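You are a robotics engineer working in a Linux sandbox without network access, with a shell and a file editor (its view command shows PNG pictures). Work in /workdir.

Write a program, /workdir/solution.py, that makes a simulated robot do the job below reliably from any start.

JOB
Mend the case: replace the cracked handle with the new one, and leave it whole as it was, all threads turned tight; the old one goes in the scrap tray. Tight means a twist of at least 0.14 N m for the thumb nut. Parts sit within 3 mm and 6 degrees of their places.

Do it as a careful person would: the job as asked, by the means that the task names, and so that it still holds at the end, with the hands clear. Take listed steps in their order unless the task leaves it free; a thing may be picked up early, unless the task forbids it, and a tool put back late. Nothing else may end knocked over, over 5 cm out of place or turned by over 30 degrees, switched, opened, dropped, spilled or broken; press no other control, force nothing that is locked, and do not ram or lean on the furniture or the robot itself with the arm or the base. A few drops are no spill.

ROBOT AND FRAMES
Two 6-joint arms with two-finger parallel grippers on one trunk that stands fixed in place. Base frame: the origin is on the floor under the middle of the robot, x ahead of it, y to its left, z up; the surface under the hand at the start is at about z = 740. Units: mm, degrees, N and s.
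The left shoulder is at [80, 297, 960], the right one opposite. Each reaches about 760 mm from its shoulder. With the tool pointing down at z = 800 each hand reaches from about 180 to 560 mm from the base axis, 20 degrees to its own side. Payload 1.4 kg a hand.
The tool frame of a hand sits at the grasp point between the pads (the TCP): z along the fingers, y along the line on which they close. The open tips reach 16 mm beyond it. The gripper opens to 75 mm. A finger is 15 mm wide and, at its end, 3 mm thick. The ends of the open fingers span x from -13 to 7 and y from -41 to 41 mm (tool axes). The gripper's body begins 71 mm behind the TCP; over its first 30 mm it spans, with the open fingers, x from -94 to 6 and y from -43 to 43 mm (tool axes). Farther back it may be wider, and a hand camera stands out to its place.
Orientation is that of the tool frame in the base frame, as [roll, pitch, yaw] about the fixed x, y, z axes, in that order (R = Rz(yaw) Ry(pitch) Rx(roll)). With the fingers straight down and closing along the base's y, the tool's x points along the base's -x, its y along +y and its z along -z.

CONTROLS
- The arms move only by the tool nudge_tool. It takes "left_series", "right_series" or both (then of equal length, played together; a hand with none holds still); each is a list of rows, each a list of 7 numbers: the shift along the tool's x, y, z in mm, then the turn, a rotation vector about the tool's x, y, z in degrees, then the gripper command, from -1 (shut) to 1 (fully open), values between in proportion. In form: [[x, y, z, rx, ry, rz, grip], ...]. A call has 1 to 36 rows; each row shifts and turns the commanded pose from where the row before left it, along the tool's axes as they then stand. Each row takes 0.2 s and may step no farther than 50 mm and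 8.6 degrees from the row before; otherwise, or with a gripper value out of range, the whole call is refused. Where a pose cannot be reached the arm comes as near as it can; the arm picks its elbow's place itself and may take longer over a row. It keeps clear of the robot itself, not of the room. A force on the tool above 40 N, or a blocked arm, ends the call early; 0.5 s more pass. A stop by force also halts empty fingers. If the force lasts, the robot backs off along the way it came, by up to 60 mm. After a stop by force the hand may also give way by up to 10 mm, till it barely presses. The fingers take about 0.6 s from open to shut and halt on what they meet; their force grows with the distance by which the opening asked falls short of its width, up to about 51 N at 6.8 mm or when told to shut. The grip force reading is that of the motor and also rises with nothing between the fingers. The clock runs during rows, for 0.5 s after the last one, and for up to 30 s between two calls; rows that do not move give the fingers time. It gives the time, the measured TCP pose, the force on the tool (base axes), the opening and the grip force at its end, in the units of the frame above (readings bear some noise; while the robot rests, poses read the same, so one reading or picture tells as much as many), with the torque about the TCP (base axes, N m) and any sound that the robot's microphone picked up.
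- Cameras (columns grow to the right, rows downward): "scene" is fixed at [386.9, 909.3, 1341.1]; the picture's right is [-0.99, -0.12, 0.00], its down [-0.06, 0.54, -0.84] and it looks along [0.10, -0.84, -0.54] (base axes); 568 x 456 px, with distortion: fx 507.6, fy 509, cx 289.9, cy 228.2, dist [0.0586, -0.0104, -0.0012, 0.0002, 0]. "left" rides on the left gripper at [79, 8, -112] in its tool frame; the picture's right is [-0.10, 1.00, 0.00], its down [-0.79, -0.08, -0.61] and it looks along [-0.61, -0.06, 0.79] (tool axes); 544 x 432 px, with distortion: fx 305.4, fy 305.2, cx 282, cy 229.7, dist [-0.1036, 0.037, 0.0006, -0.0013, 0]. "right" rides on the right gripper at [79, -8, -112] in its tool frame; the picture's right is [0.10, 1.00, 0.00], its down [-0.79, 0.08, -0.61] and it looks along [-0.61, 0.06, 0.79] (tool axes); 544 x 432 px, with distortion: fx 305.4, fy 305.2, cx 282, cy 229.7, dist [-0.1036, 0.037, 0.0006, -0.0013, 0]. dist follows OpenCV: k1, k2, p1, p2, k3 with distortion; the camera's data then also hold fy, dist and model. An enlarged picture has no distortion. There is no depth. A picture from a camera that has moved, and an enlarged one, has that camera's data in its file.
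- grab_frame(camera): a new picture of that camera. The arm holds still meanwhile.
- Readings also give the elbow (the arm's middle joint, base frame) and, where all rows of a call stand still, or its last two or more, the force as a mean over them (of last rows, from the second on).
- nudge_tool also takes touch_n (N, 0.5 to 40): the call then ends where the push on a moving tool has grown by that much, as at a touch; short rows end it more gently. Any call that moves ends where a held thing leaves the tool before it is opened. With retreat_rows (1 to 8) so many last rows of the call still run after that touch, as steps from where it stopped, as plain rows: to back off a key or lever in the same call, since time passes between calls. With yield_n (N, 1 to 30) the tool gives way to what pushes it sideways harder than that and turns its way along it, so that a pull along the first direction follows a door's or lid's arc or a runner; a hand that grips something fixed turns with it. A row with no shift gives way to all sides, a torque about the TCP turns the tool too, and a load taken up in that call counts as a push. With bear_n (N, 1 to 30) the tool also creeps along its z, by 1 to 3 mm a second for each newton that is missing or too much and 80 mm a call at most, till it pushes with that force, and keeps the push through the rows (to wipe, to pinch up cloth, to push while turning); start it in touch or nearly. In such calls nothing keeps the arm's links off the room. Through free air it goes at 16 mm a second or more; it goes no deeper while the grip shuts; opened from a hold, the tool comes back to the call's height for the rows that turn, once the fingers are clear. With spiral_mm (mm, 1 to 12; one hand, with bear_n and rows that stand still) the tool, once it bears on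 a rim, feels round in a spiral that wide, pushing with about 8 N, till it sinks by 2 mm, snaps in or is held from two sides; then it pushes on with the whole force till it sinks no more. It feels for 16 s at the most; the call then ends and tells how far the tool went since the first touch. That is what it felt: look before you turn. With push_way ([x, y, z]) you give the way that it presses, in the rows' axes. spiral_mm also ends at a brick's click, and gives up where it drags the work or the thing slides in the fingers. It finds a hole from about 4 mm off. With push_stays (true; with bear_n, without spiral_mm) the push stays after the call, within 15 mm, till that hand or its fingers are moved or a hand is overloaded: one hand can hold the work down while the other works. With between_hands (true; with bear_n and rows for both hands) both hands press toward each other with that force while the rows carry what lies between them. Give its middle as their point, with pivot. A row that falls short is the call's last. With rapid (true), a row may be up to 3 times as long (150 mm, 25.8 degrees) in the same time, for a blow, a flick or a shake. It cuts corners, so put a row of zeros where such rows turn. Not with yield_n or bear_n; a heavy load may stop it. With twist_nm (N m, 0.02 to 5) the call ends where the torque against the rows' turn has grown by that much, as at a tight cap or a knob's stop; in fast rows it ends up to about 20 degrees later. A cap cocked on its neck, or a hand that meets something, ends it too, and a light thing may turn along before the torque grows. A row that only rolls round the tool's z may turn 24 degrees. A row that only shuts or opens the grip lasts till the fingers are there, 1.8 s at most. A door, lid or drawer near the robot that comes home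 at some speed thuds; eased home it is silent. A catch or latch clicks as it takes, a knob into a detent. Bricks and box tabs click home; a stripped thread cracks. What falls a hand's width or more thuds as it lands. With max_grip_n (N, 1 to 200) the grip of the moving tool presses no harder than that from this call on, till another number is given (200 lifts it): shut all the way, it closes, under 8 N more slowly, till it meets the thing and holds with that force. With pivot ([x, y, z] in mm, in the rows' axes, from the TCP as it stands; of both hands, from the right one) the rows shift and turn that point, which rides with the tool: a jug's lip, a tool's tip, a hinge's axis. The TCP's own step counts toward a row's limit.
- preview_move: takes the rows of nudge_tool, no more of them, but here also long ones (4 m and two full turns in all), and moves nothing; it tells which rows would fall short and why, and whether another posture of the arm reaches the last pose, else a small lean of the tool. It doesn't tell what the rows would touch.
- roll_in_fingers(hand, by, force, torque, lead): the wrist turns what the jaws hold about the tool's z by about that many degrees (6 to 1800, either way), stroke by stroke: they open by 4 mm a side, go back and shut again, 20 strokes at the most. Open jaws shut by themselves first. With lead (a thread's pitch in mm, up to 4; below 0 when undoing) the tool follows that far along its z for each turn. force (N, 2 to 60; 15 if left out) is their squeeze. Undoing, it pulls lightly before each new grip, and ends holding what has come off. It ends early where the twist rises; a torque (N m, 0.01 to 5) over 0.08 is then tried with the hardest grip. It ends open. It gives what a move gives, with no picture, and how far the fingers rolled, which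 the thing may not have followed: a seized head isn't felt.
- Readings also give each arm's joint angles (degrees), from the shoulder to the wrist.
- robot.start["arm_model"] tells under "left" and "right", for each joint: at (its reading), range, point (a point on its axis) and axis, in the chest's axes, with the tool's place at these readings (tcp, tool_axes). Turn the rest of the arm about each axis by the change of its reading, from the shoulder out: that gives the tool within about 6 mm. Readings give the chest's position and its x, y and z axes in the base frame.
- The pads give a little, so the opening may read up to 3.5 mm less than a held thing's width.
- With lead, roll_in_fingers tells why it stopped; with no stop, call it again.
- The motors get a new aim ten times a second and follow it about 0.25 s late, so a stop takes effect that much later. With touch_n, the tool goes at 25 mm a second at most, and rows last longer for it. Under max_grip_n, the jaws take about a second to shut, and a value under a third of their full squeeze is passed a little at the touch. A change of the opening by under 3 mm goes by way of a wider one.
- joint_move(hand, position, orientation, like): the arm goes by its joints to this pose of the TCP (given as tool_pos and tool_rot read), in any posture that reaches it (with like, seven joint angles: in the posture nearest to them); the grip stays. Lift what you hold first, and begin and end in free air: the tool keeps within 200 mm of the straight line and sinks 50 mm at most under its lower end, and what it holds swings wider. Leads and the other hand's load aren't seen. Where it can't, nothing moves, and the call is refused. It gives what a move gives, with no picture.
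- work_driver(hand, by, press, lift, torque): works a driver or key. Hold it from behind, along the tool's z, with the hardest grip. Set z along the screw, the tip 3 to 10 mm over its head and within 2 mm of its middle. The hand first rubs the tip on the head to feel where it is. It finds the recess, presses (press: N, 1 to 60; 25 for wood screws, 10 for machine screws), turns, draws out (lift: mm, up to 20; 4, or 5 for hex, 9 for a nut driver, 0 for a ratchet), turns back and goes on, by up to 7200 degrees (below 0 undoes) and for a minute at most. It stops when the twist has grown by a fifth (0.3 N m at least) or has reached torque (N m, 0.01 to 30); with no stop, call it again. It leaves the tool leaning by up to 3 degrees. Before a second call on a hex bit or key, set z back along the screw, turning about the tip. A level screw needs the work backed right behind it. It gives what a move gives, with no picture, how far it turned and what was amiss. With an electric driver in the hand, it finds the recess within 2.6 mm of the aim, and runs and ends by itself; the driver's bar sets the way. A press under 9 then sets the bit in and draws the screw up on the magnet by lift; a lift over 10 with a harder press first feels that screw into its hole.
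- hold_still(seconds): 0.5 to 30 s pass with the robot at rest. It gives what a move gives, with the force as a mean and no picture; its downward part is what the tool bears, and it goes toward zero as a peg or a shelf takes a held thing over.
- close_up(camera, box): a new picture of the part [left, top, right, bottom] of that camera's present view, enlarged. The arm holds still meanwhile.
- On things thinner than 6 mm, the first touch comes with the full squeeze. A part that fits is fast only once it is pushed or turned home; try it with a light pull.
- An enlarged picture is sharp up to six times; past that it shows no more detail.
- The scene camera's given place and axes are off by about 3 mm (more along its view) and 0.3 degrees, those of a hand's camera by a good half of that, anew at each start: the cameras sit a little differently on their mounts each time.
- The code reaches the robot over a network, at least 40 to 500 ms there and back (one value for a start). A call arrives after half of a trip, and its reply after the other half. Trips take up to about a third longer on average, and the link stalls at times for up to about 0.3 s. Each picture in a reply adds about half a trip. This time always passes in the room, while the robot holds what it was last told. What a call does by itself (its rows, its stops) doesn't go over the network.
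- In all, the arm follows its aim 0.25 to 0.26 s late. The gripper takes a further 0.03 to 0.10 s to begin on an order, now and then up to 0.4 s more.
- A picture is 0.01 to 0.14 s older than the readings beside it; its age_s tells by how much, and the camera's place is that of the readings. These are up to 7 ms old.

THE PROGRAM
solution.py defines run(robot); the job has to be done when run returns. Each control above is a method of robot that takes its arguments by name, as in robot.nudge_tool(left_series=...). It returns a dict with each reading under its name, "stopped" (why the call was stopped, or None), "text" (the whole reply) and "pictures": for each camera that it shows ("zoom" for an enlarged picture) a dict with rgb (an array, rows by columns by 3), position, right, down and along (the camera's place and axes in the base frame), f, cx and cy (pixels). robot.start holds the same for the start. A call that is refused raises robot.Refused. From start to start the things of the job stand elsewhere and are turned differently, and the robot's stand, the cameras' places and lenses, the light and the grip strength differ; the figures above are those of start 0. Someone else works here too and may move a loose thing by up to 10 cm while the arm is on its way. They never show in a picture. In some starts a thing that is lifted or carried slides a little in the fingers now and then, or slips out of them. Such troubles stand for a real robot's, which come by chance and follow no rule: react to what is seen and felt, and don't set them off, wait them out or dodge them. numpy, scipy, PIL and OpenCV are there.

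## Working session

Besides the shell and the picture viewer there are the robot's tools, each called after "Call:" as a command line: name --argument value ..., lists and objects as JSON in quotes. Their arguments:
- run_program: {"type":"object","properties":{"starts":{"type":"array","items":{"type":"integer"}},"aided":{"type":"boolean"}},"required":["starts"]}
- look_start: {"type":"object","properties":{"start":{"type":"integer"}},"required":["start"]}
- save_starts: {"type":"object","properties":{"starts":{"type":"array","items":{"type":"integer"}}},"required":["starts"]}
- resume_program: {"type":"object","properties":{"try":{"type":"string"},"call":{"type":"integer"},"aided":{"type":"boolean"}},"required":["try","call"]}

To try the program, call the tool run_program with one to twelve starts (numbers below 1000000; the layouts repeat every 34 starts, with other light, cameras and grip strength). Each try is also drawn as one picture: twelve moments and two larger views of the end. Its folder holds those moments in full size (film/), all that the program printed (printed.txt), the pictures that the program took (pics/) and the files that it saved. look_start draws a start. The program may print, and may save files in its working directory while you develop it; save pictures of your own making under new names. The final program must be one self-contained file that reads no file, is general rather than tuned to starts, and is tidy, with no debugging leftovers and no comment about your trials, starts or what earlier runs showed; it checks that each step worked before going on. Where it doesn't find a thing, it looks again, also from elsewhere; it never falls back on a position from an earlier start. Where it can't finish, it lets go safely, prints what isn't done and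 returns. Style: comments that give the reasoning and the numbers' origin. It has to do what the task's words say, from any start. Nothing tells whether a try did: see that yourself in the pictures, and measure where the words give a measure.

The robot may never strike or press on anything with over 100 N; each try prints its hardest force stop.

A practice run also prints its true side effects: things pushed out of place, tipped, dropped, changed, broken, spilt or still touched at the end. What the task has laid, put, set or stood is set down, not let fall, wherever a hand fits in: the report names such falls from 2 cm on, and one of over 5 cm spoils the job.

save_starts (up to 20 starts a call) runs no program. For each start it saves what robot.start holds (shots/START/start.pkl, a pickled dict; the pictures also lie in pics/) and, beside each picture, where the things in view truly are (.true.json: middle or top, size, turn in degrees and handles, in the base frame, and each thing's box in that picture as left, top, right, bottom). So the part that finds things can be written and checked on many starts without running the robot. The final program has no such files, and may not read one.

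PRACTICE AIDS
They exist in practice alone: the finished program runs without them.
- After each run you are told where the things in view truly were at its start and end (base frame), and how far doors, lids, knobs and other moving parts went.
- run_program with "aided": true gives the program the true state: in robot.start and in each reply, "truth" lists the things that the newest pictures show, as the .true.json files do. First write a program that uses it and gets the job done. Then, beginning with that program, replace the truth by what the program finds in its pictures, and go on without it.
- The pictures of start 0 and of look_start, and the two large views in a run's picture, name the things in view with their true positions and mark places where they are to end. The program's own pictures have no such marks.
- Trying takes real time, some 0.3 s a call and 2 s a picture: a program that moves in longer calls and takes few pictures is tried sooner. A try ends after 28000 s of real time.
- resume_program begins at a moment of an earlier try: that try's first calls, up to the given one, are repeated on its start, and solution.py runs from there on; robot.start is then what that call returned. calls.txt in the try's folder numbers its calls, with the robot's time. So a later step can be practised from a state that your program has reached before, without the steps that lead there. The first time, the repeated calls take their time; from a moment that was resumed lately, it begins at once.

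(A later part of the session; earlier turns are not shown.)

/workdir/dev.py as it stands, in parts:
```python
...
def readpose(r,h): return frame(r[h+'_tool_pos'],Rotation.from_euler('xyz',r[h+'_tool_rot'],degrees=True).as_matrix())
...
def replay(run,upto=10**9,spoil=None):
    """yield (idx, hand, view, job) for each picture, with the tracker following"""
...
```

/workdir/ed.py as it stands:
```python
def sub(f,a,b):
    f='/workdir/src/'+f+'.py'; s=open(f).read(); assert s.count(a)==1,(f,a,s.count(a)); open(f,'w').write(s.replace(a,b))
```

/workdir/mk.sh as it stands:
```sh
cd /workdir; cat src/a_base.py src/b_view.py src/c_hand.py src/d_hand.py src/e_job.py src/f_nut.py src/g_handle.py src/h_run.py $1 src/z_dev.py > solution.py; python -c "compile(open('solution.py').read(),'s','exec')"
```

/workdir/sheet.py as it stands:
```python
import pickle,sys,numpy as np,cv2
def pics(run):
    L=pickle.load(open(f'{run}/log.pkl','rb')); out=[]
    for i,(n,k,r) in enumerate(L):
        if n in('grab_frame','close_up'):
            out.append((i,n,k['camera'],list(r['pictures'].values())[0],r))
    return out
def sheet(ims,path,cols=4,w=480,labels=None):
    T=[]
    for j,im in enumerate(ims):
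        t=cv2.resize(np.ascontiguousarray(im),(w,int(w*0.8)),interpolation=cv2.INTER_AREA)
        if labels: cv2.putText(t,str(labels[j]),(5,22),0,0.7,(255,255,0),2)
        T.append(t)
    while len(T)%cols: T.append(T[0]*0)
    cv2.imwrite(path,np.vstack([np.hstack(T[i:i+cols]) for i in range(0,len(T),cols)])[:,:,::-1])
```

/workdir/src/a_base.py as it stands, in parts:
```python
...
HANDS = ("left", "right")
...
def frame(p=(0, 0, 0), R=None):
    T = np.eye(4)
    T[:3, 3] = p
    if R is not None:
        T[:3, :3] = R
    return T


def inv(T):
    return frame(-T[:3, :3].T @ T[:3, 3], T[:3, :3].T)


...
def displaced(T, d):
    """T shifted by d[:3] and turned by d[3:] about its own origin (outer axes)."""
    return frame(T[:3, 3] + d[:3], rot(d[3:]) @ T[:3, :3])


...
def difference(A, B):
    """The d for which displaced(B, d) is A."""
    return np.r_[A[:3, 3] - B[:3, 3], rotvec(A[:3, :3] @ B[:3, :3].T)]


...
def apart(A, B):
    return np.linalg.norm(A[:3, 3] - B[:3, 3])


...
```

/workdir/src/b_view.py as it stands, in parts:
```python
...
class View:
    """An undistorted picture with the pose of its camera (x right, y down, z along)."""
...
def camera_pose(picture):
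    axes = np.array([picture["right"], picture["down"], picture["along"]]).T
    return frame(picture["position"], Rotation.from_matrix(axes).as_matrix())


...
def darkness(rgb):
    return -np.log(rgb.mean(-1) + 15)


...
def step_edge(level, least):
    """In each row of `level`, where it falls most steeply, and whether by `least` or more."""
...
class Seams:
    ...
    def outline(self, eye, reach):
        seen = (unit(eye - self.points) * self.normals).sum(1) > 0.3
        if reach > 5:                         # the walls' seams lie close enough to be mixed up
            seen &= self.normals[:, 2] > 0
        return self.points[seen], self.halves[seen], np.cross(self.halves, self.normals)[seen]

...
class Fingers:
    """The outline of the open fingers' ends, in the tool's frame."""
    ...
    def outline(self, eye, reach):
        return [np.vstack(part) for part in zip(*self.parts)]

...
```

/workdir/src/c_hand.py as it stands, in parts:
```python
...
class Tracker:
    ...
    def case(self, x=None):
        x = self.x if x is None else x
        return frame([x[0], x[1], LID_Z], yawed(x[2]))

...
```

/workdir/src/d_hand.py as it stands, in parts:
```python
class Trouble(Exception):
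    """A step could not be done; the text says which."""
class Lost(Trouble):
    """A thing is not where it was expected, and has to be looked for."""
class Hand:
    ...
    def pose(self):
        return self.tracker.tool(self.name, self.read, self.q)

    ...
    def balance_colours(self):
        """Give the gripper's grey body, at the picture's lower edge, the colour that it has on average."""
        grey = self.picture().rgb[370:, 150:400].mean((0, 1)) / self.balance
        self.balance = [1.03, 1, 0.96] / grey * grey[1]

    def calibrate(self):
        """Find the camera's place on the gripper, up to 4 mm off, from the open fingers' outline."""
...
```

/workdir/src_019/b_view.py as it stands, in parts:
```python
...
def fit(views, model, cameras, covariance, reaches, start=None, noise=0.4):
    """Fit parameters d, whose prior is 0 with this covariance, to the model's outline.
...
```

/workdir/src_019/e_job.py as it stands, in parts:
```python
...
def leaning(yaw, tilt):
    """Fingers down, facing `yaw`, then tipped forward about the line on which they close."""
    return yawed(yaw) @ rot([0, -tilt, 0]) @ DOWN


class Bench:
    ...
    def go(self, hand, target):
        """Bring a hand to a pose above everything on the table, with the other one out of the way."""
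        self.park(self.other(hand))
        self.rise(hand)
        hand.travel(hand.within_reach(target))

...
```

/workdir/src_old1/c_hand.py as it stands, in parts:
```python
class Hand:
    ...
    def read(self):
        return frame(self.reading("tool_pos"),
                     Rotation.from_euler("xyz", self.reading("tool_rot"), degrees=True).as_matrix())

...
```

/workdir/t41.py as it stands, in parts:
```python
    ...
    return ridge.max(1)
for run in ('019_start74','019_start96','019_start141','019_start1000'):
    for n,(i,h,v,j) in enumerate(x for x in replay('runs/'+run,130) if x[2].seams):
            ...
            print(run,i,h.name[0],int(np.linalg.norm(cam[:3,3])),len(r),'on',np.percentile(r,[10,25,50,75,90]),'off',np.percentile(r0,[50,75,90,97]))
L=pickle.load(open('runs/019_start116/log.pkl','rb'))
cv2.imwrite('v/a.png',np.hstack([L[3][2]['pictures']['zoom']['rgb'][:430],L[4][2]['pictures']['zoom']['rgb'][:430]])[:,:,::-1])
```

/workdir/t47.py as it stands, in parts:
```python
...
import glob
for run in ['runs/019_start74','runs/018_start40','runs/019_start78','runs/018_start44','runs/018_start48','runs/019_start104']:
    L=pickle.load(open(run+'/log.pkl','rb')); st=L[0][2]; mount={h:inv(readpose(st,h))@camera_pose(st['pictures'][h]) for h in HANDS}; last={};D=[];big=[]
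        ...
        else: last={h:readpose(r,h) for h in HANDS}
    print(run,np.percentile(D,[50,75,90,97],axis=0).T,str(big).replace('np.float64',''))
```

```bash
cd /workdir && cat > t49.py <<'E'
from dev import *
import sys
rng=np.random.default_rng(0)
def mk(blur,gain,noise):
    return lambda im: np.clip(cv2.GaussianBlur(im.astype(np.float32),(0,0),blur)*gain+rng.normal(size=im.shape)*noise,0,255).astype(np.uint8)
SP={'blur':mk(1.0,np.array([1.08,1,.95]),1),'dark':mk(.5,np.array([.5,.55,.6]),3),'bright':mk(.6,np.array([1.6,1.5,1.4]),4)}
for run in (['019_start116','019_start74','019_start78'],['019_start96','019_start1000','019_start104'])[int(sys.argv[1])]:
    ref={i:(v.seams,inv(j.tracker.case())@v.pose@inv(h.mount)) for i,h,v,j in replay('runs/'+run,260) if v.seams is not None}
    for name,sp in SP.items():
        odd=[];E=[]
        for i,h,v,j in replay('runs/'+run,260,sp):
            if v.seams is None or i not in ref: continue
            d=difference(inv(j.tracker.case())@v.pose@inv(h.mount),ref[i][1]); 
            if v.seams<ref[i][0]: odd.append((i,int(v.seams)))
            elif v.seams==2: E.append(np.linalg.norm(d[:3]))
        print(run,name,len(ref),len(E),np.percentile(E+[0],[50,90,100]),odd[:12],flush=True)
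E
(python t49.py 0 > v/o0.txt 2>&1 &  python t49.py 1 > v/o1.txt 2>&1; wait); cat v/o0.txt v/o1.txt | cut -c1-300
```

```text
019_start116 blur 4 4 [0.84 1.53 1.92] []
019_start116 dark 4 4 [0.34 0.68 0.75] []
019_start116 bright 4 4 [0.36 0.39 0.41] []
019_start74 blur 67 35 [0.21 1.19 2.07] [(56, 1), (58, 1), (66, 1), (72, 1), (74, 1), (106, 1), (125, 1), (154, 1), (162, 1), (168, 1), (173, 1), (178, 1)]
019_start74 dark 67 41 [0.12 0.86 1.57] [(56, 1), (66, 1), (72, 1), (106, 1), (125, 1), (154, 1), (168, 1), (178, 1), (182, 1), (200, 1)]
019_start74 bright 67 43 [0.13 0.99 1.75] [(106, 1), (125, 1), (154, 1), (162, 1), (168, 1), (173, 1), (178, 1), (182, 1), (200, 1)]
019_start78 blur 69 62 [0.27 0.66 1.72] []
019_start78 dark 69 62 [0.08 0.24 1.5 ] []
019_start78 bright 69 62 [0.28 0.38 1.72] []
019_start96 blur 73 7 [0.32 0.85 1.02] []
019_start96 dark 73 7 [0.2  0.46 0.54] []
019_start96 bright 73 65 [0.39 0.43 0.57] []
019_start1000 blur 82 75 [0.22 0.65 1.57] []
019_start1000 dark 82 75 [0.05 0.15 1.07] []
019_start1000 bright 82 75 [0.13 0.26 1.41] []
019_start104 blur 72 65 [0.4  0.7  2.16] [(148, 1)]
019_start104 dark 72 66 [0.05 0.11 0.73] []
019_start104 bright 72 66 [0.19 0.45 0.75] []
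```

```bash
cd /workdir && cat > t50.py <<'E'
from dev import *
import glob,os
if not os.path.exists('v/cal_views.pkl'):
    V=[]
    for run in sorted(glob.glob('runs/01[7-9]_*')):
        L=pickle.load(open(run+'/log.pkl','rb')); st=L[0][2]
        for h in HANDS:
            full=[r['pictures']['zoom']['rgb'] for n,k,r in L if n=='close_up' and k['camera']==h and k['box']==[0,0,544,432]]
            if not full: continue
            grey=full[0][370:,150:400].mean((0,1))
            for i,(n,k,r) in enumerate(L):
                if n=='close_up' and k['camera']==h and k['box']==[150,130,410,338]: V.append((run[5:],h,i,r['pictures']['zoom'],[1.03,1,.96]/grey*grey[1],inv(readpose(st,h))@camera_pose(st['pictures'][h])))
    pickle.dump(V,open('v/cal_views.pkl','wb'))
V=pickle.load(open('v/cal_views.pkl','rb'))
rng=np.random.default_rng(0)
class F2(Fingers):
    def locate(self,p):
        return step_edge(darkness(p)-K*np.ptp(np.log(p+15),axis=-1),0.25)
def cal(model,p,bal,mount,sp=None):
    if sp: p=dict(p,rgb=np.clip(cv2.GaussianBlur(p['rgb'].astype(np.float32),(0,0),1.)*.55+rng.normal(size=p['rgb'].shape)*3,0,255))
    v=View(p,np.eye(4),bal)
    d,_,found=fit([v],model,lambda d:[displaced(mount,np.r_[d,0,0,0])],np.eye(3)*6,(20,8,3),noise=.8)
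    return d,min((found[:,1]>0).sum(),(found[:,1]<0).sum())
print(len(Fingers().outline(0,0)[0])/2)
N=[];D=[]
for name,h,i,p,bal,mount in V:
    a,na=cal(Fingers(),p,np.ones(3),mount); row=[na,cal(Fingers(),p,np.ones(3),mount,1)[1]]; dd=[]
    for K in (1,2):
        b,nb=cal(F2(),p,bal,mount); c,nc=cal(F2(),p,bal,mount,1); row+=[nb,nc]; dd+=[b-a,c-a]
    N.append(row)
    if na>=18: D.append(dd)
    if min(row)<17: print(name,h[0],i,[int(x) for x in row],a,dd[0]+a,dd[2]+a)
print((np.array(N)>=14).mean(0),np.mean(N,0)); print(np.mean(D,0),np.std(D,0))
E
python t50.py
```

```text
29.0
017_start37 l 3 [11, 9, 17, 14, 19, 18] [-0.51 -2.47 -5.04] [-0.5  -2.46 -5.08] [-0.5  -2.44 -5.08]
017_start37 l 5 [11, 9, 16, 14, 22, 18] [-0.52 -2.47 -5.  ] [-0.49 -2.46 -5.06] [-0.47 -2.45 -5.17]
017_start37 l 7 [14, 13, 17, 14, 20, 20] [-0.52 -2.47 -4.87] [-0.5  -2.46 -4.91] [-0.44 -2.51 -4.67]
017_start37 r 89 [17, 15, 20, 20, 20, 16] [-1.01 -0.17  4.93] [-0.99 -0.17  4.9 ] [-0.98 -0.18  4.87]
017_start41 r 77 [15, 8, 20, 14, 20, 15] [-0.83  0.75 -2.33] [-0.82  0.75 -2.3 ] [-0.8   0.75 -2.29]
017_start46 l 3 [16, 13, 21, 15, 24, 21] [ 2.13 -2.27 -1.83] [ 2.14 -2.27 -1.79] [ 2.16 -2.28 -1.81]
018_start37 l 3 [11, 10, 15, 14, 19, 18] [-0.52 -2.47 -5.01] [-0.51 -2.45 -5.05] [-0.49 -2.45 -5.09]
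018_start37 l 5 [12, 10, 18, 16, 22, 18] [-0.52 -2.45 -5.04] [-0.49 -2.46 -5.14] [-0.47 -2.45 -5.18]
018_start37 l 7 [16, 13, 18, 17, 21, 17] [-0.52 -2.47 -4.88] [-0.49 -2.46 -4.93] [-0.45 -2.5  -4.68]
018_start37 r 86 [18, 15, 20, 20, 20, 19] [-1.01 -0.17  4.9 ] [-0.99 -0.17  4.89] [-0.97 -0.18  4.87]
018_start46 l 3 [16, 15, 21, 16, 24, 19] [ 2.13 -2.27 -1.84] [ 2.14 -2.27 -1.81] [ 2.16 -2.27 -1.81]
018_start46 r 83 [20, 16, 20, 17, 21, 18] [ 1.31 -0.23 -1.69] [ 1.32 -0.23 -1.64] [ 1.31 -0.24 -1.54]
018_start48 l 3 [15, 15, 15, 15, 17, 16] [ 1.56 -0.62  2.79] [ 1.57 -0.62  2.83] [ 1.57 -0.62  2.89]
018_start48 r 81 [15, 8, 20, 15, 24, 15] [0.53 2.05 1.95] [0.48 2.02 2.11] [0.45 2.02 2.09]
018_start49 l 3 [13, 13, 13, 14, 17, 16] [ 1.73 -0.94 -0.88] [ 1.75 -0.95 -0.8 ] [ 1.79 -0.95 -0.88]
018_start49 l 5 [8, 8, 11, 9, 21, 9] [ 0.47 -0.97 -2.52] [ 1.76 -0.92 -1.07] [ 1.89 -0.87 -1.04]
018_start62 l 3 [16, 10, 18, 13, 20, 15] [ 0.83 -0.04 -0.43] [ 0.82 -0.05 -0.39] [ 0.81 -0.06 -0.37]
018_start68 l 3 [15, 14, 17, 17, 22, 18] [-0.6  -0.37 -2.11] [-0.62 -0.38 -2.  ] [-0.66 -0.36 -2.04]
019_start1000 l 3 [18, 16, 19, 18, 21, 16] [-1.28 -0.07  0.83] [-1.26 -0.06  0.88] [-1.27 -0.06  0.97]
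019_start116 l 3 [14, 14, 17, 15, 17, 17] [-1.84 -0.93 -0.92] [-1.8  -0.91 -0.9 ] [-1.82 -0.93 -0.83]
019_start141 r 89 [15, 13, 18, 15, 19, 16] [ 0.59 -0.69 -1.13] [ 0.59 -0.69 -1.16] [ 0.59 -0.68 -1.16]
019_start205 r 146 [18, 15, 24, 17, 27, 25] [ 2.46  0.62 -0.81] [ 2.47  0.62 -0.81] [ 2.46  0.62 -0.87]
019_start71 l 3 [10, 7, 14, 12, 18, 17] [ 1.38 -0.36 -3.26] [ 1.36 -0.35 -3.16] [ 1.37 -0.35 -3.15]
019_start71 l 5 [12, 5, 18, 15, 23, 19] [ 1.35 -0.35 -3.14] [ 1.37 -0.36 -3.11] [ 1.39 -0.37 -3.12]
019_start71 l 7 [14, 13, 16, 15, 16, 16] [ 1.32 -0.34 -2.94] [ 1.33 -0.34 -2.96] [ 1.32 -0.34 -2.9 ]
019_start71 r 84 [13, 12, 17, 15, 18, 16] [-0.07 -0.26 -0.7 ] [-0.03 -0.27 -0.74] [-0.01 -0.27 -0.73]
019_start71 r 86 [10, 6, 12, 11, 18, 14] [-0.12 -0.24 -0.68] [-0.1  -0.24 -0.74] [-0.07 -0.27 -0.85]
019_start74 l 3 [19, 17, 20, 19, 20, 16] [-1.21  1.83  1.06] [-1.2   1.84  1.11] [-1.19  1.84  1.17]
019_start83 l 3 [17, 15, 19, 17, 20, 19] [-1.72 -1.61 -1.99] [-1.7  -1.61 -1.98] [-1.68 -1.62 -1.93]
019_start96 l 3 [13, 10, 13, 9, 15, 14] [1.44 0.28 1.02] [1.45 0.29 1.05] [1.42 0.28 1.07]
019_start96 l 5 [14, 12, 14, 12, 15, 13] [1.24 0.21 1.55] [1.29 0.23 1.53] [1.28 0.22 1.61]
[0.83 0.7  0.94 0.91 1.   0.97] [19.41 17.45 21.5  19.5  23.11 20.88]
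[[0.01 0.   0.02]
 [0.02 0.   0.22]
 [0.02 0.   0.04]
 [0.02 0.   0.3 ]] [[0.01 0.01 0.04]
 [0.03 0.01 0.07]
 [0.02 0.01 0.08]
 [0.05 0.02 0.1 ]]
```

```bash
cd /workdir && python - <<'E'
from ed import sub
sub('b_view','''        return step_edge(darkness(profile), 0.25)
''','''        # The fingers are dark and grey: against the dark leather, its colour tells them apart.
        return step_edge(darkness(profile) - 2 * np.ptp(np.log(profile + 15), axis=-1), 0.25)
''')
sub('d_hand','(found[:, 1] < 0).sum()) < 14:','(found[:, 1] < 0).sum()) < 12:')
sub('e_job','''        for x, y, z, tilt in ((335, 70, 1050, 20), (380, 0, 1020, 15), (350, 200, 1050, 20), (270, 50, 1030, 10)):
            self.go(hand, frame([x, y * hand.side, z], leaning(0, tilt)))
            hand.calibrated = hand.calibrated or hand.calibrate()
''','''        for x, y, z, tilt in ((335, 70, 1050, 20), (380, 0, 1020, 15), (350, 200, 1050, 20), (270, 50, 1030, 10),
                              (430, 100, 990, 20), (300, -60, 1030, 20)):
            self.go(hand, frame([x, y * hand.side, z], leaning(0, tilt)))
            if not hand.calibrated:
                hand.balance_colours()
                hand.calibrated = hand.calibrate()
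''')
sub('g_handle','''raise Trouble(f"no hand can carry the {self.name} to its place")''','''raise Lost(f"no hand can carry the {self.name} from where it was seen")''')
E
grep -h -c "" runs/01[7-9]*/trace.txt | wc -l; grep "LOST" runs/01[4-9]*/trace.txt | cut -c1-150; for f in runs/01[7-9]*/trace.txt; do echo $f $(grep -E ">> (seek|refit|tray again)" $f | sed -E 's/find_//; s/np.float64//g; s/([0-9])\.[0-9]+/\1/g; s/\. / /g; s/>> //; s/ 74[0-9]\.? *\]/]/' | cut -c1-40 | tr '\n' ';' | tr -s ' '); done | cut -c6-260
```

```text
28
runs/017_start37/trace.txt:== LOST the left thumb nut is not where it should be
runs/017_start37/trace.txt:== LOST the right thumb nut is not where it should be
runs/018_start40/trace.txt:== LOST the fingers did not get hold of the cracked handle
runs/018_start62/trace.txt:== LOST the fingers did not get hold of the cracked handle
runs/019_start74/trace.txt:== LOST the right thumb nut is not where it should be
017_start35/trace.txt seek tray [364 -91] 0 1;tray again [-2 -0 0 ] 0;seek new_handle [378 412] -10 1;refit [377 412 ] -10 0;refit [376 412] -10 0;
017_start37/trace.txt seek tray [ 423 -232 ] 1 1;tray again [-2 -0 0 ] 0;seek new_handle [383 197] 9 1;refit [382 197] 9 0;refit [381 198] 9 0;
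017_start41/trace.txt seek tray [ 361 -299 ] -0 0;tray again [-2 0 0 ] 0;seek new_handle [441 220] -17 1;refit [439 221] -17 0;refit [438 223] -17 0;
017_start46/trace.txt seek tray [ 467 -190 ] 0 0;tray again [-3 -1 0 ] 0;seek new_handle [507 298] -7 1;refit [507 299 ] -7 0;refit [506 299] -7 0;
018_start37/trace.txt seek tray [ 420 -231 ] 1 0;tray again [ 0 -0 0 ] 0;seek new_handle [383 198] 9 1;refit [382 198] 8 0;refit [380 198 ] 9 0;
018_start40/trace.txt seek tray [ 478 -108 ] -1 0;seek old_handle [541 284 839 ] -5 0;seek old_handle [471 295 839 ] 1 0;seek old_handle [494 302 839 ] -6 0;seek old_handle [490 -58] -58 0;seek old_handle [549 315] -6 0;seek old_handle [674 -45] -24 0;see
018_start44/trace.txt seek tray [ 406 -149 ] -0 1;tray again [-1 -1 0 ] 0;seek new_handle [497 288] -8 0;refit [495 287] -8 0;refit [495 288 ] -8 0;
018_start46/trace.txt seek tray [ 466 -188 ] 1 0;tray again [-1 -1 0 ] 0;seek new_handle [508 302] -7 1;refit [507 299] -7 0;refit [506 299] -7 0;
018_start48/trace.txt seek tray [ 449 -150 ] -1 0;tray again [ 0 -1 0 ] 0;seek new_handle [516 337] -42 1;refit [515 337] -42 0;refit [516 339] -41 0;
018_start49/trace.txt seek tray [ 371 -247 ] -0 1;tray again [-3 -0 0 ] 0;seek new_handle [303 193] -10 0;seek new_handle [303 194] -10 0;refit [302 193] -10 0;refit [302 193] -10 0;
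018_start58/trace.txt seek tray [ 349 -300 ] -0 0;tray again [-3 -0 0 ] 0;seek new_handle [288 191] -16 0;seek new_handle [288 192] -16 1;refit [288 192] -16 0;refit [286 193] -16 0;
018_start61/trace.txt seek tray [ 372 -190 ] 1 0;tray again [-3 0 0 ] 0;seek new_handle [290 252] -12 0;seek new_handle [289 257] -12 0;refit [289 252] -12 0;refit [289 252] -12 0;
018_start62/trace.txt seek tray [416 -92] 0 0;seek old_handle [602 237 839 ] -3 0;seek old_handle [178 48 839 ] -89 0;seek old_handle [538 153] -88 0;seek old_handle [537 146] -89 0;seek old_handle [183 -45] -89 0;seek old_handle [179 -82] -89 0;seek old_
018_start63/trace.txt seek tray [ 415 -290 ] 0 1;tray again [-1 -0 0 ] 0;seek new_handle [454 215] 15 1;refit [455 216] 15 0;refit [452 216] 15 0;
018_start67/trace.txt seek tray [377 -97] 0 0;tray again [-6 5 0 ] 0;seek new_handle [314 408 ] -0 0;seek new_handle [316 408] -0 0;refit [314 409] -0 0;refit [313 409] -0 0;
018_start68/trace.txt seek tray [462 -97] 0 0;tray again [-1 -0 0 ] 0;seek new_handle [543 409] -27 1;refit [543 410] -27 0;refit [542 410] -27 0;
019_start1000/trace.txt seek tray [ 453 -150 ] -1 0;tray again [-5 0 0 ] 0;seek new_handle [514 339] -41 1;refit [514 339] -41 0;refit [514 340] -41 0;
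019_start104/trace.txt seek tray [ 358 -253 ] -0 1;tray again [-3 -0 0 ] 0;seek new_handle [433 280] 3 1;refit [432 282] 3 0;refit [432 282] 3 0;
019_start116/trace.txt
019_start141/trace.txt seek tray [ 365 -193 ] 0 1;tray again [-3 -0 0 ] 0;seek new_handle [461 293] 31 1;refit [460 293] 31 0;refit [459 293] 31 0;
019_start205/trace.txt seek tray [362 -92] 0 1;tray again [-1 -0 0 ] 0;seek new_handle [376 410] -10 1;refit [376 410] -10 0;refit [376 410] -10 0;
019_start333/trace.txt seek tray [ 371 -190 ] 1 0;tray again [-1 0 0 ] 0;seek new_handle [289 253] -12 0;seek new_handle [327 403] 2 0;seek new_handle [313 403 ] 2 0;seek new_handle [289 252] -12 0;refit [289 252] -12 0;refit [287 254] -12 0;
019_start71/trace.txt seek tray [ 430 -239 ] 1 0;tray again [-3 0 0 ] 0;seek new_handle [381 183] 7 1;
019_start74/trace.txt seek tray [ 480 -106 ] -1 0;tray again [-0 3 0 ] 0;seek new_handle [488 369] 14 0;refit [491 369] 14 0;refit [489 368] 14 0;
019_start78/trace.txt seek tray [ 406 -149 ] -0 0;tray again [-2 -2 0 ] 0;seek new_handle [497 287 ] -8 1;refit [496 287] -8 0;refit [495 288] -8 0;
019_start83/trace.txt seek tray [ 368 -244 ] 0 1;tray again [-2 -0 0 ] 0;seek new_handle [302 194] -10 0;seek new_handle [302 194] -10 0;refit [302 193] -10 0;refit [300 194] -10 0;
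019_start96/trace.txt seek tray [418 -91] 0 0;tray again [-3 -0 0 ] 0;seek new_handle [440 432] -4 1;refit [439 432] -4 0;refit [439 432] -4 0;
019_start97/trace.txt seek tray [ 416 -290 ] 0 1;tray again [-2 -0 0 ] 0;seek new_handle [455 215] 15 1;refit [455 216] 15 0;refit [453 216 ] 15 0;
```

```bash
cd /workdir && sh mk.sh && python -c "import ast;ast.parse(open('solution.py').read())" && wc src/*.py && ls runs | tail -15
```

```text
  154   778  5746 src/a_base.py
  333  2243 16785 src/b_view.py
  101   776  5676 src/c_hand.py
  195  1081  9166 src/d_hand.py
   99   485  4164 src/e_job.py
  352  2021 16915 src/f_nut.py
  282  1588 13754 src/g_handle.py
   57   253  2285 src/h_run.py
   51   415  3340 src/z_dev.py
 1624  9640 77831 total
018_start63
018_start67
018_start68
019_start1000
019_start104
019_start116
019_start141
019_start205
019_start333
019_start71
019_start74
019_start78
019_start83
019_start96
019_start97
```

```bash
cd /workdir && cat src/a_base.py src/b_view.py
```

```text
from functools import reduce
from itertools import takewhile
from types import SimpleNamespace

import cv2
import numpy as np
from scipy.linalg import block_diag
from scipy.spatial.transform import Rotation

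HANDS = ("left", "right")
SIDE = {"left": 1, "right": -1}          # sign of y on each hand's own side
TABLE_Z = 740.0
LID_Z = 838.8
STITCH_X, STITCH_Y = 70.8, 135.8
WALL_X, WALL_Y = 78.8, 143.8
WALL_SEAMS = (-25.6, -37.4, -89.8)
STUD_Y = 100.0
OPEN = 75.0
FOOT = 7.2
STUD_TOP = 13.0
LID_TOP = 0.8
TRAY_FLOOR, TRAY_RIM = 4.0, 30.0
BAR_Z, BAR_RADIUS = 40.0, 7.3
DOWN = np.diag([-1.0, 1.0, -1.0])        # fingers down, camera on the robot's side


def rot(rotvec_deg):
    return cv2.Rodrigues(np.radians(np.asarray(rotvec_deg, float)))[0]


def rotvec(R):
    return Rotation.from_matrix(R).as_rotvec(degrees=True)


def frame(p=(0, 0, 0), R=None):
    T = np.eye(4)
    T[:3, 3] = p
    if R is not None:
        T[:3, :3] = R
    return T


def inv(T):
    return frame(-T[:3, :3].T @ T[:3, 3], T[:3, :3].T)


def apply(T, points):
    return np.asarray(points, float) @ T[:3, :3].T + T[:3, 3]


def displaced(T, d):
    """T shifted by d[:3] and turned by d[3:] about its own origin (outer axes)."""
    return frame(T[:3, 3] + d[:3], rot(d[3:]) @ T[:3, :3])


def shifted(T, vector):
    return frame(T[:3, 3] + vector, T[:3, :3])


def raised(T, mm):
    return shifted(T, [0, 0, mm])


def difference(A, B):
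    """The d for which displaced(B, d) is A."""
    return np.r_[A[:3, 3] - B[:3, 3], rotvec(A[:3, :3] @ B[:3, :3].T)]


def yawed(deg):
    return rot([0, 0, deg])


def heading(T):
    return np.degrees(np.arctan2(T[1, 0], T[0, 0]))


def apart(A, B):
    return np.linalg.norm(A[:3, 3] - B[:3, 3])


def unit(v):
    return v / np.linalg.norm(v, axis=-1, keepdims=True)


class Arm:
    """Kinematics of one arm from robot.start, with a model of its errors."""
    JOINTS = [0, 1, 3, 4, 5, 6]           # the third of the seven readings is a dummy
    ERROR_SD = np.r_[0.5, 1.3, 0.9, 5, 2.5, 3, 0.7, 0.3, 1.3, 12, 3, 8, 0.9, 0.9, 1.2, 1.2, 1.2, 0.3, 0.3]

    def __init__(self, start, hand):
        model, chest = start["arm_model"][hand], np.array(start["chest position"])
        self.at = np.array(model["at"])[self.JOINTS]
        self.axes = unit(np.array(model["axis"])[self.JOINTS])
        self.points = np.array(model["point"])[self.JOINTS] + chest
        self.limits = np.array(model["range"], float)[self.JOINTS]
        self.tool = frame(np.array(model["tcp"]) + chest,
                          Rotation.from_matrix(np.array(model["tool_axes"]).T).as_matrix())

    def forward(self, q):
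        """Tool pose, and each joint's axis and point, at the joint angles q."""
        T, axes, points = np.eye(4), np.empty((6, 3)), np.empty((6, 3))
        for i, (axis, point) in enumerate(zip(self.axes, self.points)):
            axes[i], points[i] = T[:3, :3] @ axis, apply(T, point)
            R = rot(axis * (q[i] - self.at[i]))
            T = T @ frame(point - R @ point, R)
        return T @ self.tool, axes, points

    def guess(self, T):
        """Rough joint angles for a pose with the fingers more or less down."""
        x, y = T[:2, 3] - self.points[0, :2]
        swing, heading = np.degrees([np.arctan2(y, x), np.arctan2(-T[0, 1], T[1, 1])])
        sense = np.sign(self.axes[0, 2])      # the arms are mirror images
        return np.array([sense * swing, 35, 85, 55, 90, sense * ((swing - heading + 180) % 360 - 180)])

    def inverse(self, T, q):
        """Joint angles for T near q, and their margin (below 0 where T is out of reach)."""
        weight = np.r_[1, 1, 1, 3.5, 3.5, 3.5]       # 1 degree moves the wrist by 3.5 mm
        q = np.array(q, float)
        for _ in range(30):
            now, axes, points = self.forward(q)
            miss = difference(T, now) * weight
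            if np.linalg.norm(miss) < 0.05:
                return q, self.margin(q)
            J = np.vstack([np.radians(np.cross(axes, now[:3, 3] - points)).T, axes.T]) * weight[:, None]
            step = np.linalg.solve(J.T @ J + 0.005 * np.eye(6), J.T @ miss)
            q += step * min(1.0, 20 / np.abs(step).max())
            q[2] = max(q[2], 16.0)
        return q, min(self.margin(q), -np.linalg.norm(miss))

    def margin(self, q):
        """Degrees left to the joints' ends, or mm left to the full stretch, whichever is less.

        Upper arm and forearm, 516 mm in all, are in line at an elbow angle of 14 degrees.
        In the last 3 degrees and 5 mm the arm no longer keeps to its command.
        """
        stretch = 516 * (1 - np.cos(np.radians(q[2] - 14) / 2))
        return min((q - self.limits[:, 0]).min() - 3, (self.limits[:, 1] - q).min() - 3, stretch - 5)

    def true_pose(self, read, q, e):
        """Where the tool truly is when it reads `read`, given the error parameters e."""
        ideal, _, points = self.forward(q)
        lever = np.linalg.norm((points[4] - points[1:4])[:, :2], axis=1) / 300
        offsets = e[:6] + np.r_[0, e[6:9] * lever, 0, 0]
        T = read @ inv(ideal) @ self.forward(q + offsets)[0]
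        stand = frame(points[0] + e[9:12], rot([e[12], e[13], 0])) @ frame(-points[0])
        return stand @ T @ frame(e[14:17], rot([e[17], e[18], 0]))

    def error_covariance(self):
        """The errors turn the tool by degrees, yet straight ahead of the shoulder they shift it by mere mm."""
        ahead = frame([400, self.points[0, 1], 900], DOWN)
        q = self.inverse(ahead, self.guess(ahead))[0]
        J = np.stack([difference(self.true_pose(ahead, q, 0.01 * e), ahead)[:3] / 0.01
                      for e in np.eye(len(self.ERROR_SD))], 1)
        return np.linalg.inv(np.diag(self.ERROR_SD ** -2.0) + J.T @ J / 2.5 ** 2)


# ---------------------------------------------------------------- pictures

class View:
    """An undistorted picture with the pose of its camera (x right, y down, z along)."""

    def __init__(self, picture, pose, balance):
        self.rgb = (np.asarray(picture["rgb"]) * balance).astype(np.float32)
        self.f, self.centre = picture["f"], np.array([picture["cx"], picture["cy"]])
        self.pose = pose

    def project(self, points, pose=None):
        local = apply(inv(self.pose if pose is None else pose), points)
        return local[..., :2] / np.maximum(local[..., 2:], 1.0) * self.f + self.centre

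    def inside(self, pixels, border=4):
        size = np.array(self.rgb.shape[1::-1])
        return ((pixels > border) & (pixels < size - 1 - border)).all(-1)

    def sample(self, pixels, image=None, border=cv2.BORDER_REPLICATE):
        image = self.rgb if image is None else image
        flat = pixels.reshape(len(pixels), -1, 2).astype(np.float32)
        values = cv2.remap(image, flat, None, cv2.INTER_LINEAR, borderMode=border)
        return values.reshape(pixels.shape[:-1] + image.shape[2:])

    def on_level(self, pixels, z):
        """The points at height z that the pixels show."""
        flat = (np.asarray(pixels, float) - self.centre) / self.f
        rays = np.concatenate([flat, np.ones_like(flat[..., :1])], -1) @ self.pose[:3, :3].T
        return self.pose[:3, 3] + rays * (z - self.pose[2, 3]) / np.minimum(rays[..., 2:], -1e-3)


def camera_pose(picture):
    axes = np.array([picture["right"], picture["down"], picture["along"]]).T
    return frame(picture["position"], Rotation.from_matrix(axes).as_matrix())


# Colours are told by ratios, with room for each camera's cast and gain.
def green(rgb):
    return (rgb[..., 1] > 1.08 * rgb[..., 0]) & (rgb[..., 1] > rgb[..., 2])


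def darkness(rgb):
    return -np.log(rgb.mean(-1) + 15)


def segments(corners, spacing):
    """Cut a polyline into pieces about `spacing` long: their middles and half vectors."""
    middles, halves = [], []
    for a, b in zip(np.array(corners[:-1], float), np.array(corners[1:], float)):
        count = max(round(np.linalg.norm(b - a) / spacing), 1)
        middles += [a + (b - a) * (i + 0.5) / count for i in range(count)]
        halves += [(b - a) / count / 2] * count
    return np.array(middles), np.array(halves)


def step_edge(level, least):
    """In each row of `level`, where it falls most steeply, and whether by `least` or more."""
    fall = (level[:, :-12] + level[:, 3:-9] - level[:, 9:-3] - level[:, 12:]) / 2
    rows, peak = np.arange(len(level)), fall.argmax(1)
    near = level[rows[:, None], peak[:, None] + np.arange(13)]
    slope = np.clip(near[:, :-1] - near[:, 1:], 1e-6, None) ** 2
    return peak + slope @ np.arange(0.5, 12) / slope.sum(1), fall[rows, peak] > least


class Seams:
    """The case's stitched seams: pale thread on green leather, in the lid's frame."""

    def __init__(self):
        seams = []
        for s in (1, -1):
            seams.append(([s * STITCH_X, -124, 0], [s * STITCH_X, 124, 0], [0, 0, 1]))
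            seams.append(([-59, s * STITCH_Y, 0], [59, s * STITCH_Y, 0], [0, 0, 1]))
            for z in WALL_SEAMS:
                seams.append(([s * WALL_X, -130, z], [s * WALL_X, 130, z], [s, 0, 0]))
                seams.append(([-65, s * WALL_Y, z], [65, s * WALL_Y, z], [0, s, 0]))
        # Pieces of 10 mm bridge the gaps between the stitches.
        pieces = [segments(seam[:2], 10) for seam in seams]
        self.points, self.halves = (np.vstack(part) for part in zip(*pieces))
        self.normals = np.vstack([[seam[2]] * len(piece[0]) for seam, piece in zip(seams, pieces)])
        self.lid = self.points[self.normals[:, 2] > 0]

    def outline(self, eye, reach):
        seen = (unit(eye - self.points) * self.normals).sum(1) > 0.3
        if reach > 5:                         # the walls' seams lie close enough to be mixed up
            seen &= self.normals[:, 2] > 0
        return self.points[seen], self.halves[seen], np.cross(self.halves, self.normals)[seen]

    def candidates(self, view, around, span):
        """Where the lid's rectangle of seams may lie, from the thread seen in the picture."""
        smooth = cv2.GaussianBlur(view.rgb, (0, 0), 0.8)
        ground = cv2.morphologyEx(smooth, cv2.MORPH_OPEN, np.ones((9, 9)))      # without thin pale lines
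        leather = (ground[..., 1] > 1.15 * ground[..., 0]) & (ground[..., 1] > 1.08 * ground[..., 2])
        thread = leather & (smooth[..., 0] - ground[..., 0] > 0.27 * (ground[..., 0] + 20))
        image = np.minimum(cv2.GaussianBlur(thread.astype(np.float32), (0, 0), 2.5), 0.1)
        return search(view, image, self.lid, np.ones(len(self.lid)), around, span, np.arange(-30, 31, 3), 5)

    def bare(self, view, camera):
        """How many pieces of seam, seen from this camera, would lie on plain leather or table."""
        profile = profiles(view, self, camera, 5)[3]
        red = profile[..., 0]
        return (green(profile).all(1) & (np.ptp(red, axis=1) < 0.2 * (red.mean(1) + 20))).sum()

    def locate(self, profile):
        before, middle, after = profile[:, :-12], profile[:, 6:-6], profile[:, 12:]
        ground = np.maximum(before[..., 0], after[..., 0])
        ridge = (middle[..., 0] - ground) / (ground + 20) * (green(before) & green(after))
        rows, peak = np.arange(len(profile)), ridge.argmax(1)
        near = profile[rows[:, None], peak[:, None] + np.arange(3, 10), 0] - ground[rows, peak, None]
        near = np.clip(near, 1e-6, None)
        return peak + near @ np.arange(3, 10) / near.sum(1), ridge[rows, peak] > 0.13


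class Fingers:
    """The outline of the open fingers' ends, in the tool's frame."""
    # Measured on pictures of the gripper: x, y outward from the pad, z.
    PAD = [(7, 0, 16), (-4.6, 0, 16), (-11.1, 0, 9), (-18.6, 0, 0), (-28.1, 0, -15)]
    BACK = [(6.8, 2.6, 13), (6.8, 6.1, -7)]

    def __init__(self):
        self.parts = []
        for s in (1, -1):
            for line, outward in ((self.PAD, [-1, -1, 1]), (self.BACK, [0, 1, 0])):
                points, halves = segments((np.array(line) + [0, OPEN / 2, 0]) * [1, s, 1], 2.5)
                self.parts.append((points, halves, np.tile(np.array(outward) * [1, s, 1], (len(points), 1))))

    def outline(self, eye, reach):
        return [np.vstack(part) for part in zip(*self.parts)]

    def locate(self, profile):
        # The fingers are dark and grey: against the dark leather, its colour tells them apart.
        return step_edge(darkness(profile) - 2 * np.ptp(np.log(profile + 15), axis=-1), 0.25)


class Solids:
    """A thing made of convex parts (their corners), known by its colour against all else."""

    def __init__(self, parts, level, least, spacing):
        self.parts, self.level, self.least, self.spacing = parts, level, least, spacing

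    def outline(self, eye, reach):
        along = unit(np.vstack(self.parts).mean(0) - eye)
        axes = np.linalg.svd(along[None])[2][1:]

        def flat(points):
            return ((points - eye) @ axes.T / ((points - eye) @ along)[:, None] * 1000).astype(np.float32)

        rims = [part[cv2.convexHull(flat(part), returnPoints=False)[:, 0]] for part in self.parts]
        result = []
        for rim in rims:
            points, halves = segments(np.vstack([rim, rim[:1]]), self.spacing)
            # Pieces seen end on give no direction; those in front of another part, no edge.
            clear = np.linalg.norm(np.cross(halves, unit(points - eye)), axis=1) > 0.12 * self.spacing
            for other in rims:
                if other is not rim:
                    contour = flat(other)
                    clear &= np.array([cv2.pointPolygonTest(contour, p.tolist(), True) < -2 for p in flat(points)])
            result.append((points[clear], halves[clear], points[clear] - rim.mean(0)))
        return [np.vstack(part) for part in zip(*result)]

    def locate(self, profile):
        return step_edge(self.level(profile), self.least)


def ring(radius, z, count=24):
    angles = np.linspace(0, 2 * np.pi, count, endpoint=False)
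    return np.stack([radius * np.cos(angles), radius * np.sin(angles), np.full(count, z)], 1)


def brassiness(rgb):
    r, g, b = np.moveaxis(np.log(rgb + 6), -1, 0)
    return np.clip(np.minimum(r - b, 1.5 * (g - b)), 0, 0.9)


NUT_PROFILE = [(10.13, 0), (10.13, 10.3), (8.3, 12), (5, 13.4), (1, 14)]      # radius over the knurls, height
NUT = Solids([np.vstack([ring(r, z, 48) for r, z in NUT_PROFILE])], brassiness, 0.25, 2)


def brownness(rgb):
    """Either handle is redder than the teal table, the green lid and, by less, the floor."""
    return np.clip(np.log((rgb[..., 0] + 6) / (rgb[..., 1] + 6)), -0.4, 0.5)


def handle_parts():
    """A handle's feet and the pieces of its arch; x runs along it, z up from its underside."""
    sole = [(102 + x, y) for x, y, _ in ring(14, 0) if x > -1] + [(43, 11), (43, -11), (46, 14), (46, -14)]
    feet = [np.array([(s * x, y, z) for x, y in sole for z in (0.5, FOOT - 0.5)]) for s in (1, -1)]
    half = np.array([(52, 0, FOOT), (51, 0, 20), (46, 0, 31), (38, 0, 37.5), (27, 0, BAR_Z)])
    spine = np.vstack([half, half[::-1] * [-1, 1, 1]])
    hoops = [point + ring(BAR_RADIUS, 0, 16)[:, :2] @ [[0, 1, 0], np.cross([0, 1, 0], way)]
             for point, way in zip(spine, unit(np.gradient(spine, axis=0)))]
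    return feet + [np.vstack(pair) for pair in zip(hoops, hoops[1:])]


HANDLE = Solids(handle_parts(), brownness, 0.2, 5)


def redness(rgb):
    return np.clip(np.log((rgb[..., 0] + 6) / (rgb[..., 1] + 6)), 0, 1)


TRAY = Solids([np.vstack([ring(10, TRAY_RIM - 1, 12) + [130 * i, 47.5 * k, 0] for i in (1, -1) for k in (1, -1)]
                         + [[(136 * i, 53 * k, 0) for i in (1, -1) for k in (1, -1)]])], redness, 0.35, 10)


def drabness(rgb):
    """The cracked handle's red is 1.0 to 1.2 times its green; the tray's is more, the table's less."""
    return -np.minimum(np.abs(np.log((rgb[..., 0] + 6) / (rgb[..., 1] + 6)) - 0.12), 0.5)


CRACKED_HANDLE = Solids(HANDLE.parts, drabness, 0.2, 5)


def profiles(view, model, camera, reach):
    """The pieces of outline in view: points, pixels, outward directions, and the colours along those.

    Each profile is a mean over its piece's length, in half pixels to 3 beyond `reach` either way.
    """
    points, halves, outward = model.outline(camera[:3, 3], reach)
    pixels = view.project(points, camera)
    seen = view.inside(pixels)
    points, halves, outward, pixels = points[seen], halves[seen], outward[seen], pixels[seen]
    steps = np.arange(-reach - 3, reach + 3.01, 0.5)
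    if len(points) == 0:
        return points, pixels, pixels, np.zeros((0, len(steps), 3))
    run = view.project(points[:, None] + halves[:, None] * np.linspace(-1, 1, 15)[:, None], camera)
    across = unit(run[:, -1] - run[:, 0])[:, ::-1] * [-1, 1]
    across *= np.sign(((view.project(points + 0.1 * outward, camera) - pixels) * across).sum(1))[:, None]
    return points, pixels, across, view.sample(run[:, :, None] + across[:, None, None] * steps[:, None]).mean(1)


def match(view, model, camera, reach):
    """Look up to `reach` pixels across the model's outline for where the picture shows it."""
    points, pixels, across, profile = profiles(view, model, camera, reach)
    index, good = model.locate(profile)
    return points[good], (pixels + across * (0.5 * index - reach - 3)[:, None])[good], across[good]


def fit(views, model, cameras, covariance, reaches, start=None, noise=0.4):
    """Fit parameters d, whose prior is 0 with this covariance, to the model's outline.

    cameras(d) gives each view's camera in the model's frame; `noise` is in pixels.
    Returns d, its covariance and the model's points that were found in their places.
    """
    information = np.linalg.inv(covariance)
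    d = np.zeros(len(covariance)) if start is None else np.array(start, float)
    for reach in reaches:
        found = [match(view, model, camera, reach) for view, camera in zip(views, cameras(d))]

        def misses(change):
            return np.concatenate([((view.project(points, camera) - pixels) * across).sum(1)
                                   for view, camera, (points, pixels, across) in zip(views, cameras(change), found)])

        J = np.stack([misses(d + 0.01 * step) - misses(d) for step in np.eye(len(d))], 1) / 0.01
        for scale in np.geomspace(max(reach / 2, noise), 0.7 * noise, 6):
            miss = misses(d)                  # outliers are weighted out ever more firmly
            weight = 1 / (1 + (miss / scale) ** 2) ** 2 / max(scale, noise) ** 2
            H = J.T @ (J * weight[:, None]) + information
            d = d - np.linalg.solve(H, J.T @ (weight * miss) + information @ d)
    return d, np.linalg.inv(H), np.vstack([points for points, _, _ in found])[np.abs(misses(d)) < 1.2 * noise]


def search(view, image, points, weights, around, span, turns, count=3):
    """Slide and turn weighted model points over a feature image; the best places (frames)."""
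    shifts = np.arange(-span, span + 1, 4.0)
    grid = np.stack(np.meshgrid(shifts, shifts, [0.0], indexing="ij"), -1).reshape(-1, 3) + around[:3, 3]
    scores = np.stack([
        view.sample(view.project(grid[:, None] + points @ (yawed(turn) @ around[:3, :3]).T),
                    image, cv2.BORDER_CONSTANT) @ weights for turn in turns], 1)
    places = []
    for _ in range(count):
        where, turn = np.unravel_index(scores.argmax(), scores.shape)
        places.append(frame(grid[where], yawed(turns[turn]) @ around[:3, :3]))
        scores[np.linalg.norm(grid - grid[where], axis=1) < 15] = -np.inf
    return places


def find_on_table(view, model, mask, inner, outer, around, span):
    """The best fit of a model standing on the table: its frame and the share of its outline found.

    The search wants the points `inner` on the colour mask, and the points `outer` off it.
    """
    image = cv2.GaussianBlur(mask.astype(np.float32), (0, 0), 1.5)
    weights = np.r_[np.full(len(inner), 1 / len(inner)), np.full(len(outer), -1 / len(outer))]
    places = search(view, image, np.vstack([inner, outer]), weights, around, span, np.arange(-90, 90, 6))
    place, share = max((refit_on_table(view, model, place, 8) for place in places), key=lambda result: result[1])
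    # Cut off by the picture's edge, a long thing could lie anywhere along its length.
    whole = view.inside(view.project(apply(place, np.vstack(model.parts)))).all()
    return place, share if whole else min(share, 0.4)


def refit_on_table(view, model, place, mm):
    def moved(d):
        return displaced(place, np.r_[d[:2], 0, 0, 0, d[2]])

    reach = np.clip(2 * mm * view.f / apart(place, view.pose), 8, 40)
    d, _, found = fit([view], model, lambda d: [inv(moved(d)) @ view.pose], np.diag([mm, mm, mm / 2]) ** 2.0,
                      (reach, reach / 2, 4, 3), noise=1.3)
    return moved(d), len(found) / len(model.outline((inv(moved(d)) @ view.pose)[:3, 3], 3)[0])


def find_tray(view, around):
    r, g, b = np.moveaxis(view.rgb, -1, 0)
    inner = np.array([(x, y, 20) for x in range(-125, 126, 50) for y in (-40, 0, 40)])
    outer = segments([(155, 72, 20), (-155, 72, 20), (-155, -72, 20), (155, -72, 20), (155, 72, 20)], 50)[0]
    return find_on_table(view, TRAY, (r > 1.6 * g) & (g < 1.35 * b), inner, outer, around, 160)


def find_handle(view, model, mask, around):
    inner = np.array([(x, 0, BAR_Z if abs(x) < 45 else FOOT) for x in (-110, -90, -75, -36, -18, 0, 18, 36, 75, 90, 110)])
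    outer = np.array([(x, y, 0) for x in (-100, -75, 75, 100) for y in (-24, 24)] + [(-128, 0, 0), (128, 0, 0)])
    return find_on_table(view, model, mask, inner, outer, around, 200)


def find_new_handle(view, around):
    r, g, b = np.moveaxis(view.rgb, -1, 0)
    return find_handle(view, HANDLE, (r > 1.35 * g) & (g > 1.2 * b), around)


def find_old_handle(view, around):
    r, g, b = np.moveaxis(cv2.GaussianBlur(view.rgb, (0, 0), 1.2), -1, 0)
    grain = darkness(view.rgb) - cv2.GaussianBlur(darkness(view.rgb), (0, 0), 1.5)
    mottled = cv2.GaussianBlur(grain ** 2, (0, 0), 2) > 0.06 ** 2      # unlike the fingers, which have its hue
    drab = (r > 0.96 * g) & (r < 1.35 * g) & (g > 1.07 * b) & (g < 1.45 * b) & (g < 170)
    return find_handle(view, CRACKED_HANDLE, drab & mottled, around)


def brass_spots(view, around):
    """Places on the level of `around` where a nut may stand, the likeliest first."""
    image = cv2.GaussianBlur(((brassiness(view.rgb) > 0.5) & (brownness(view.rgb) < 0.45)).astype(np.float32), (0, 0), 2)
    points, weights = np.vstack([ring(6, 12, 8), ring(20, 7, 16)]), np.r_[np.full(8, 2.0), np.full(16, -1.0)]
    return search(view, image, points, weights, around, 140, [0], 4)
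```

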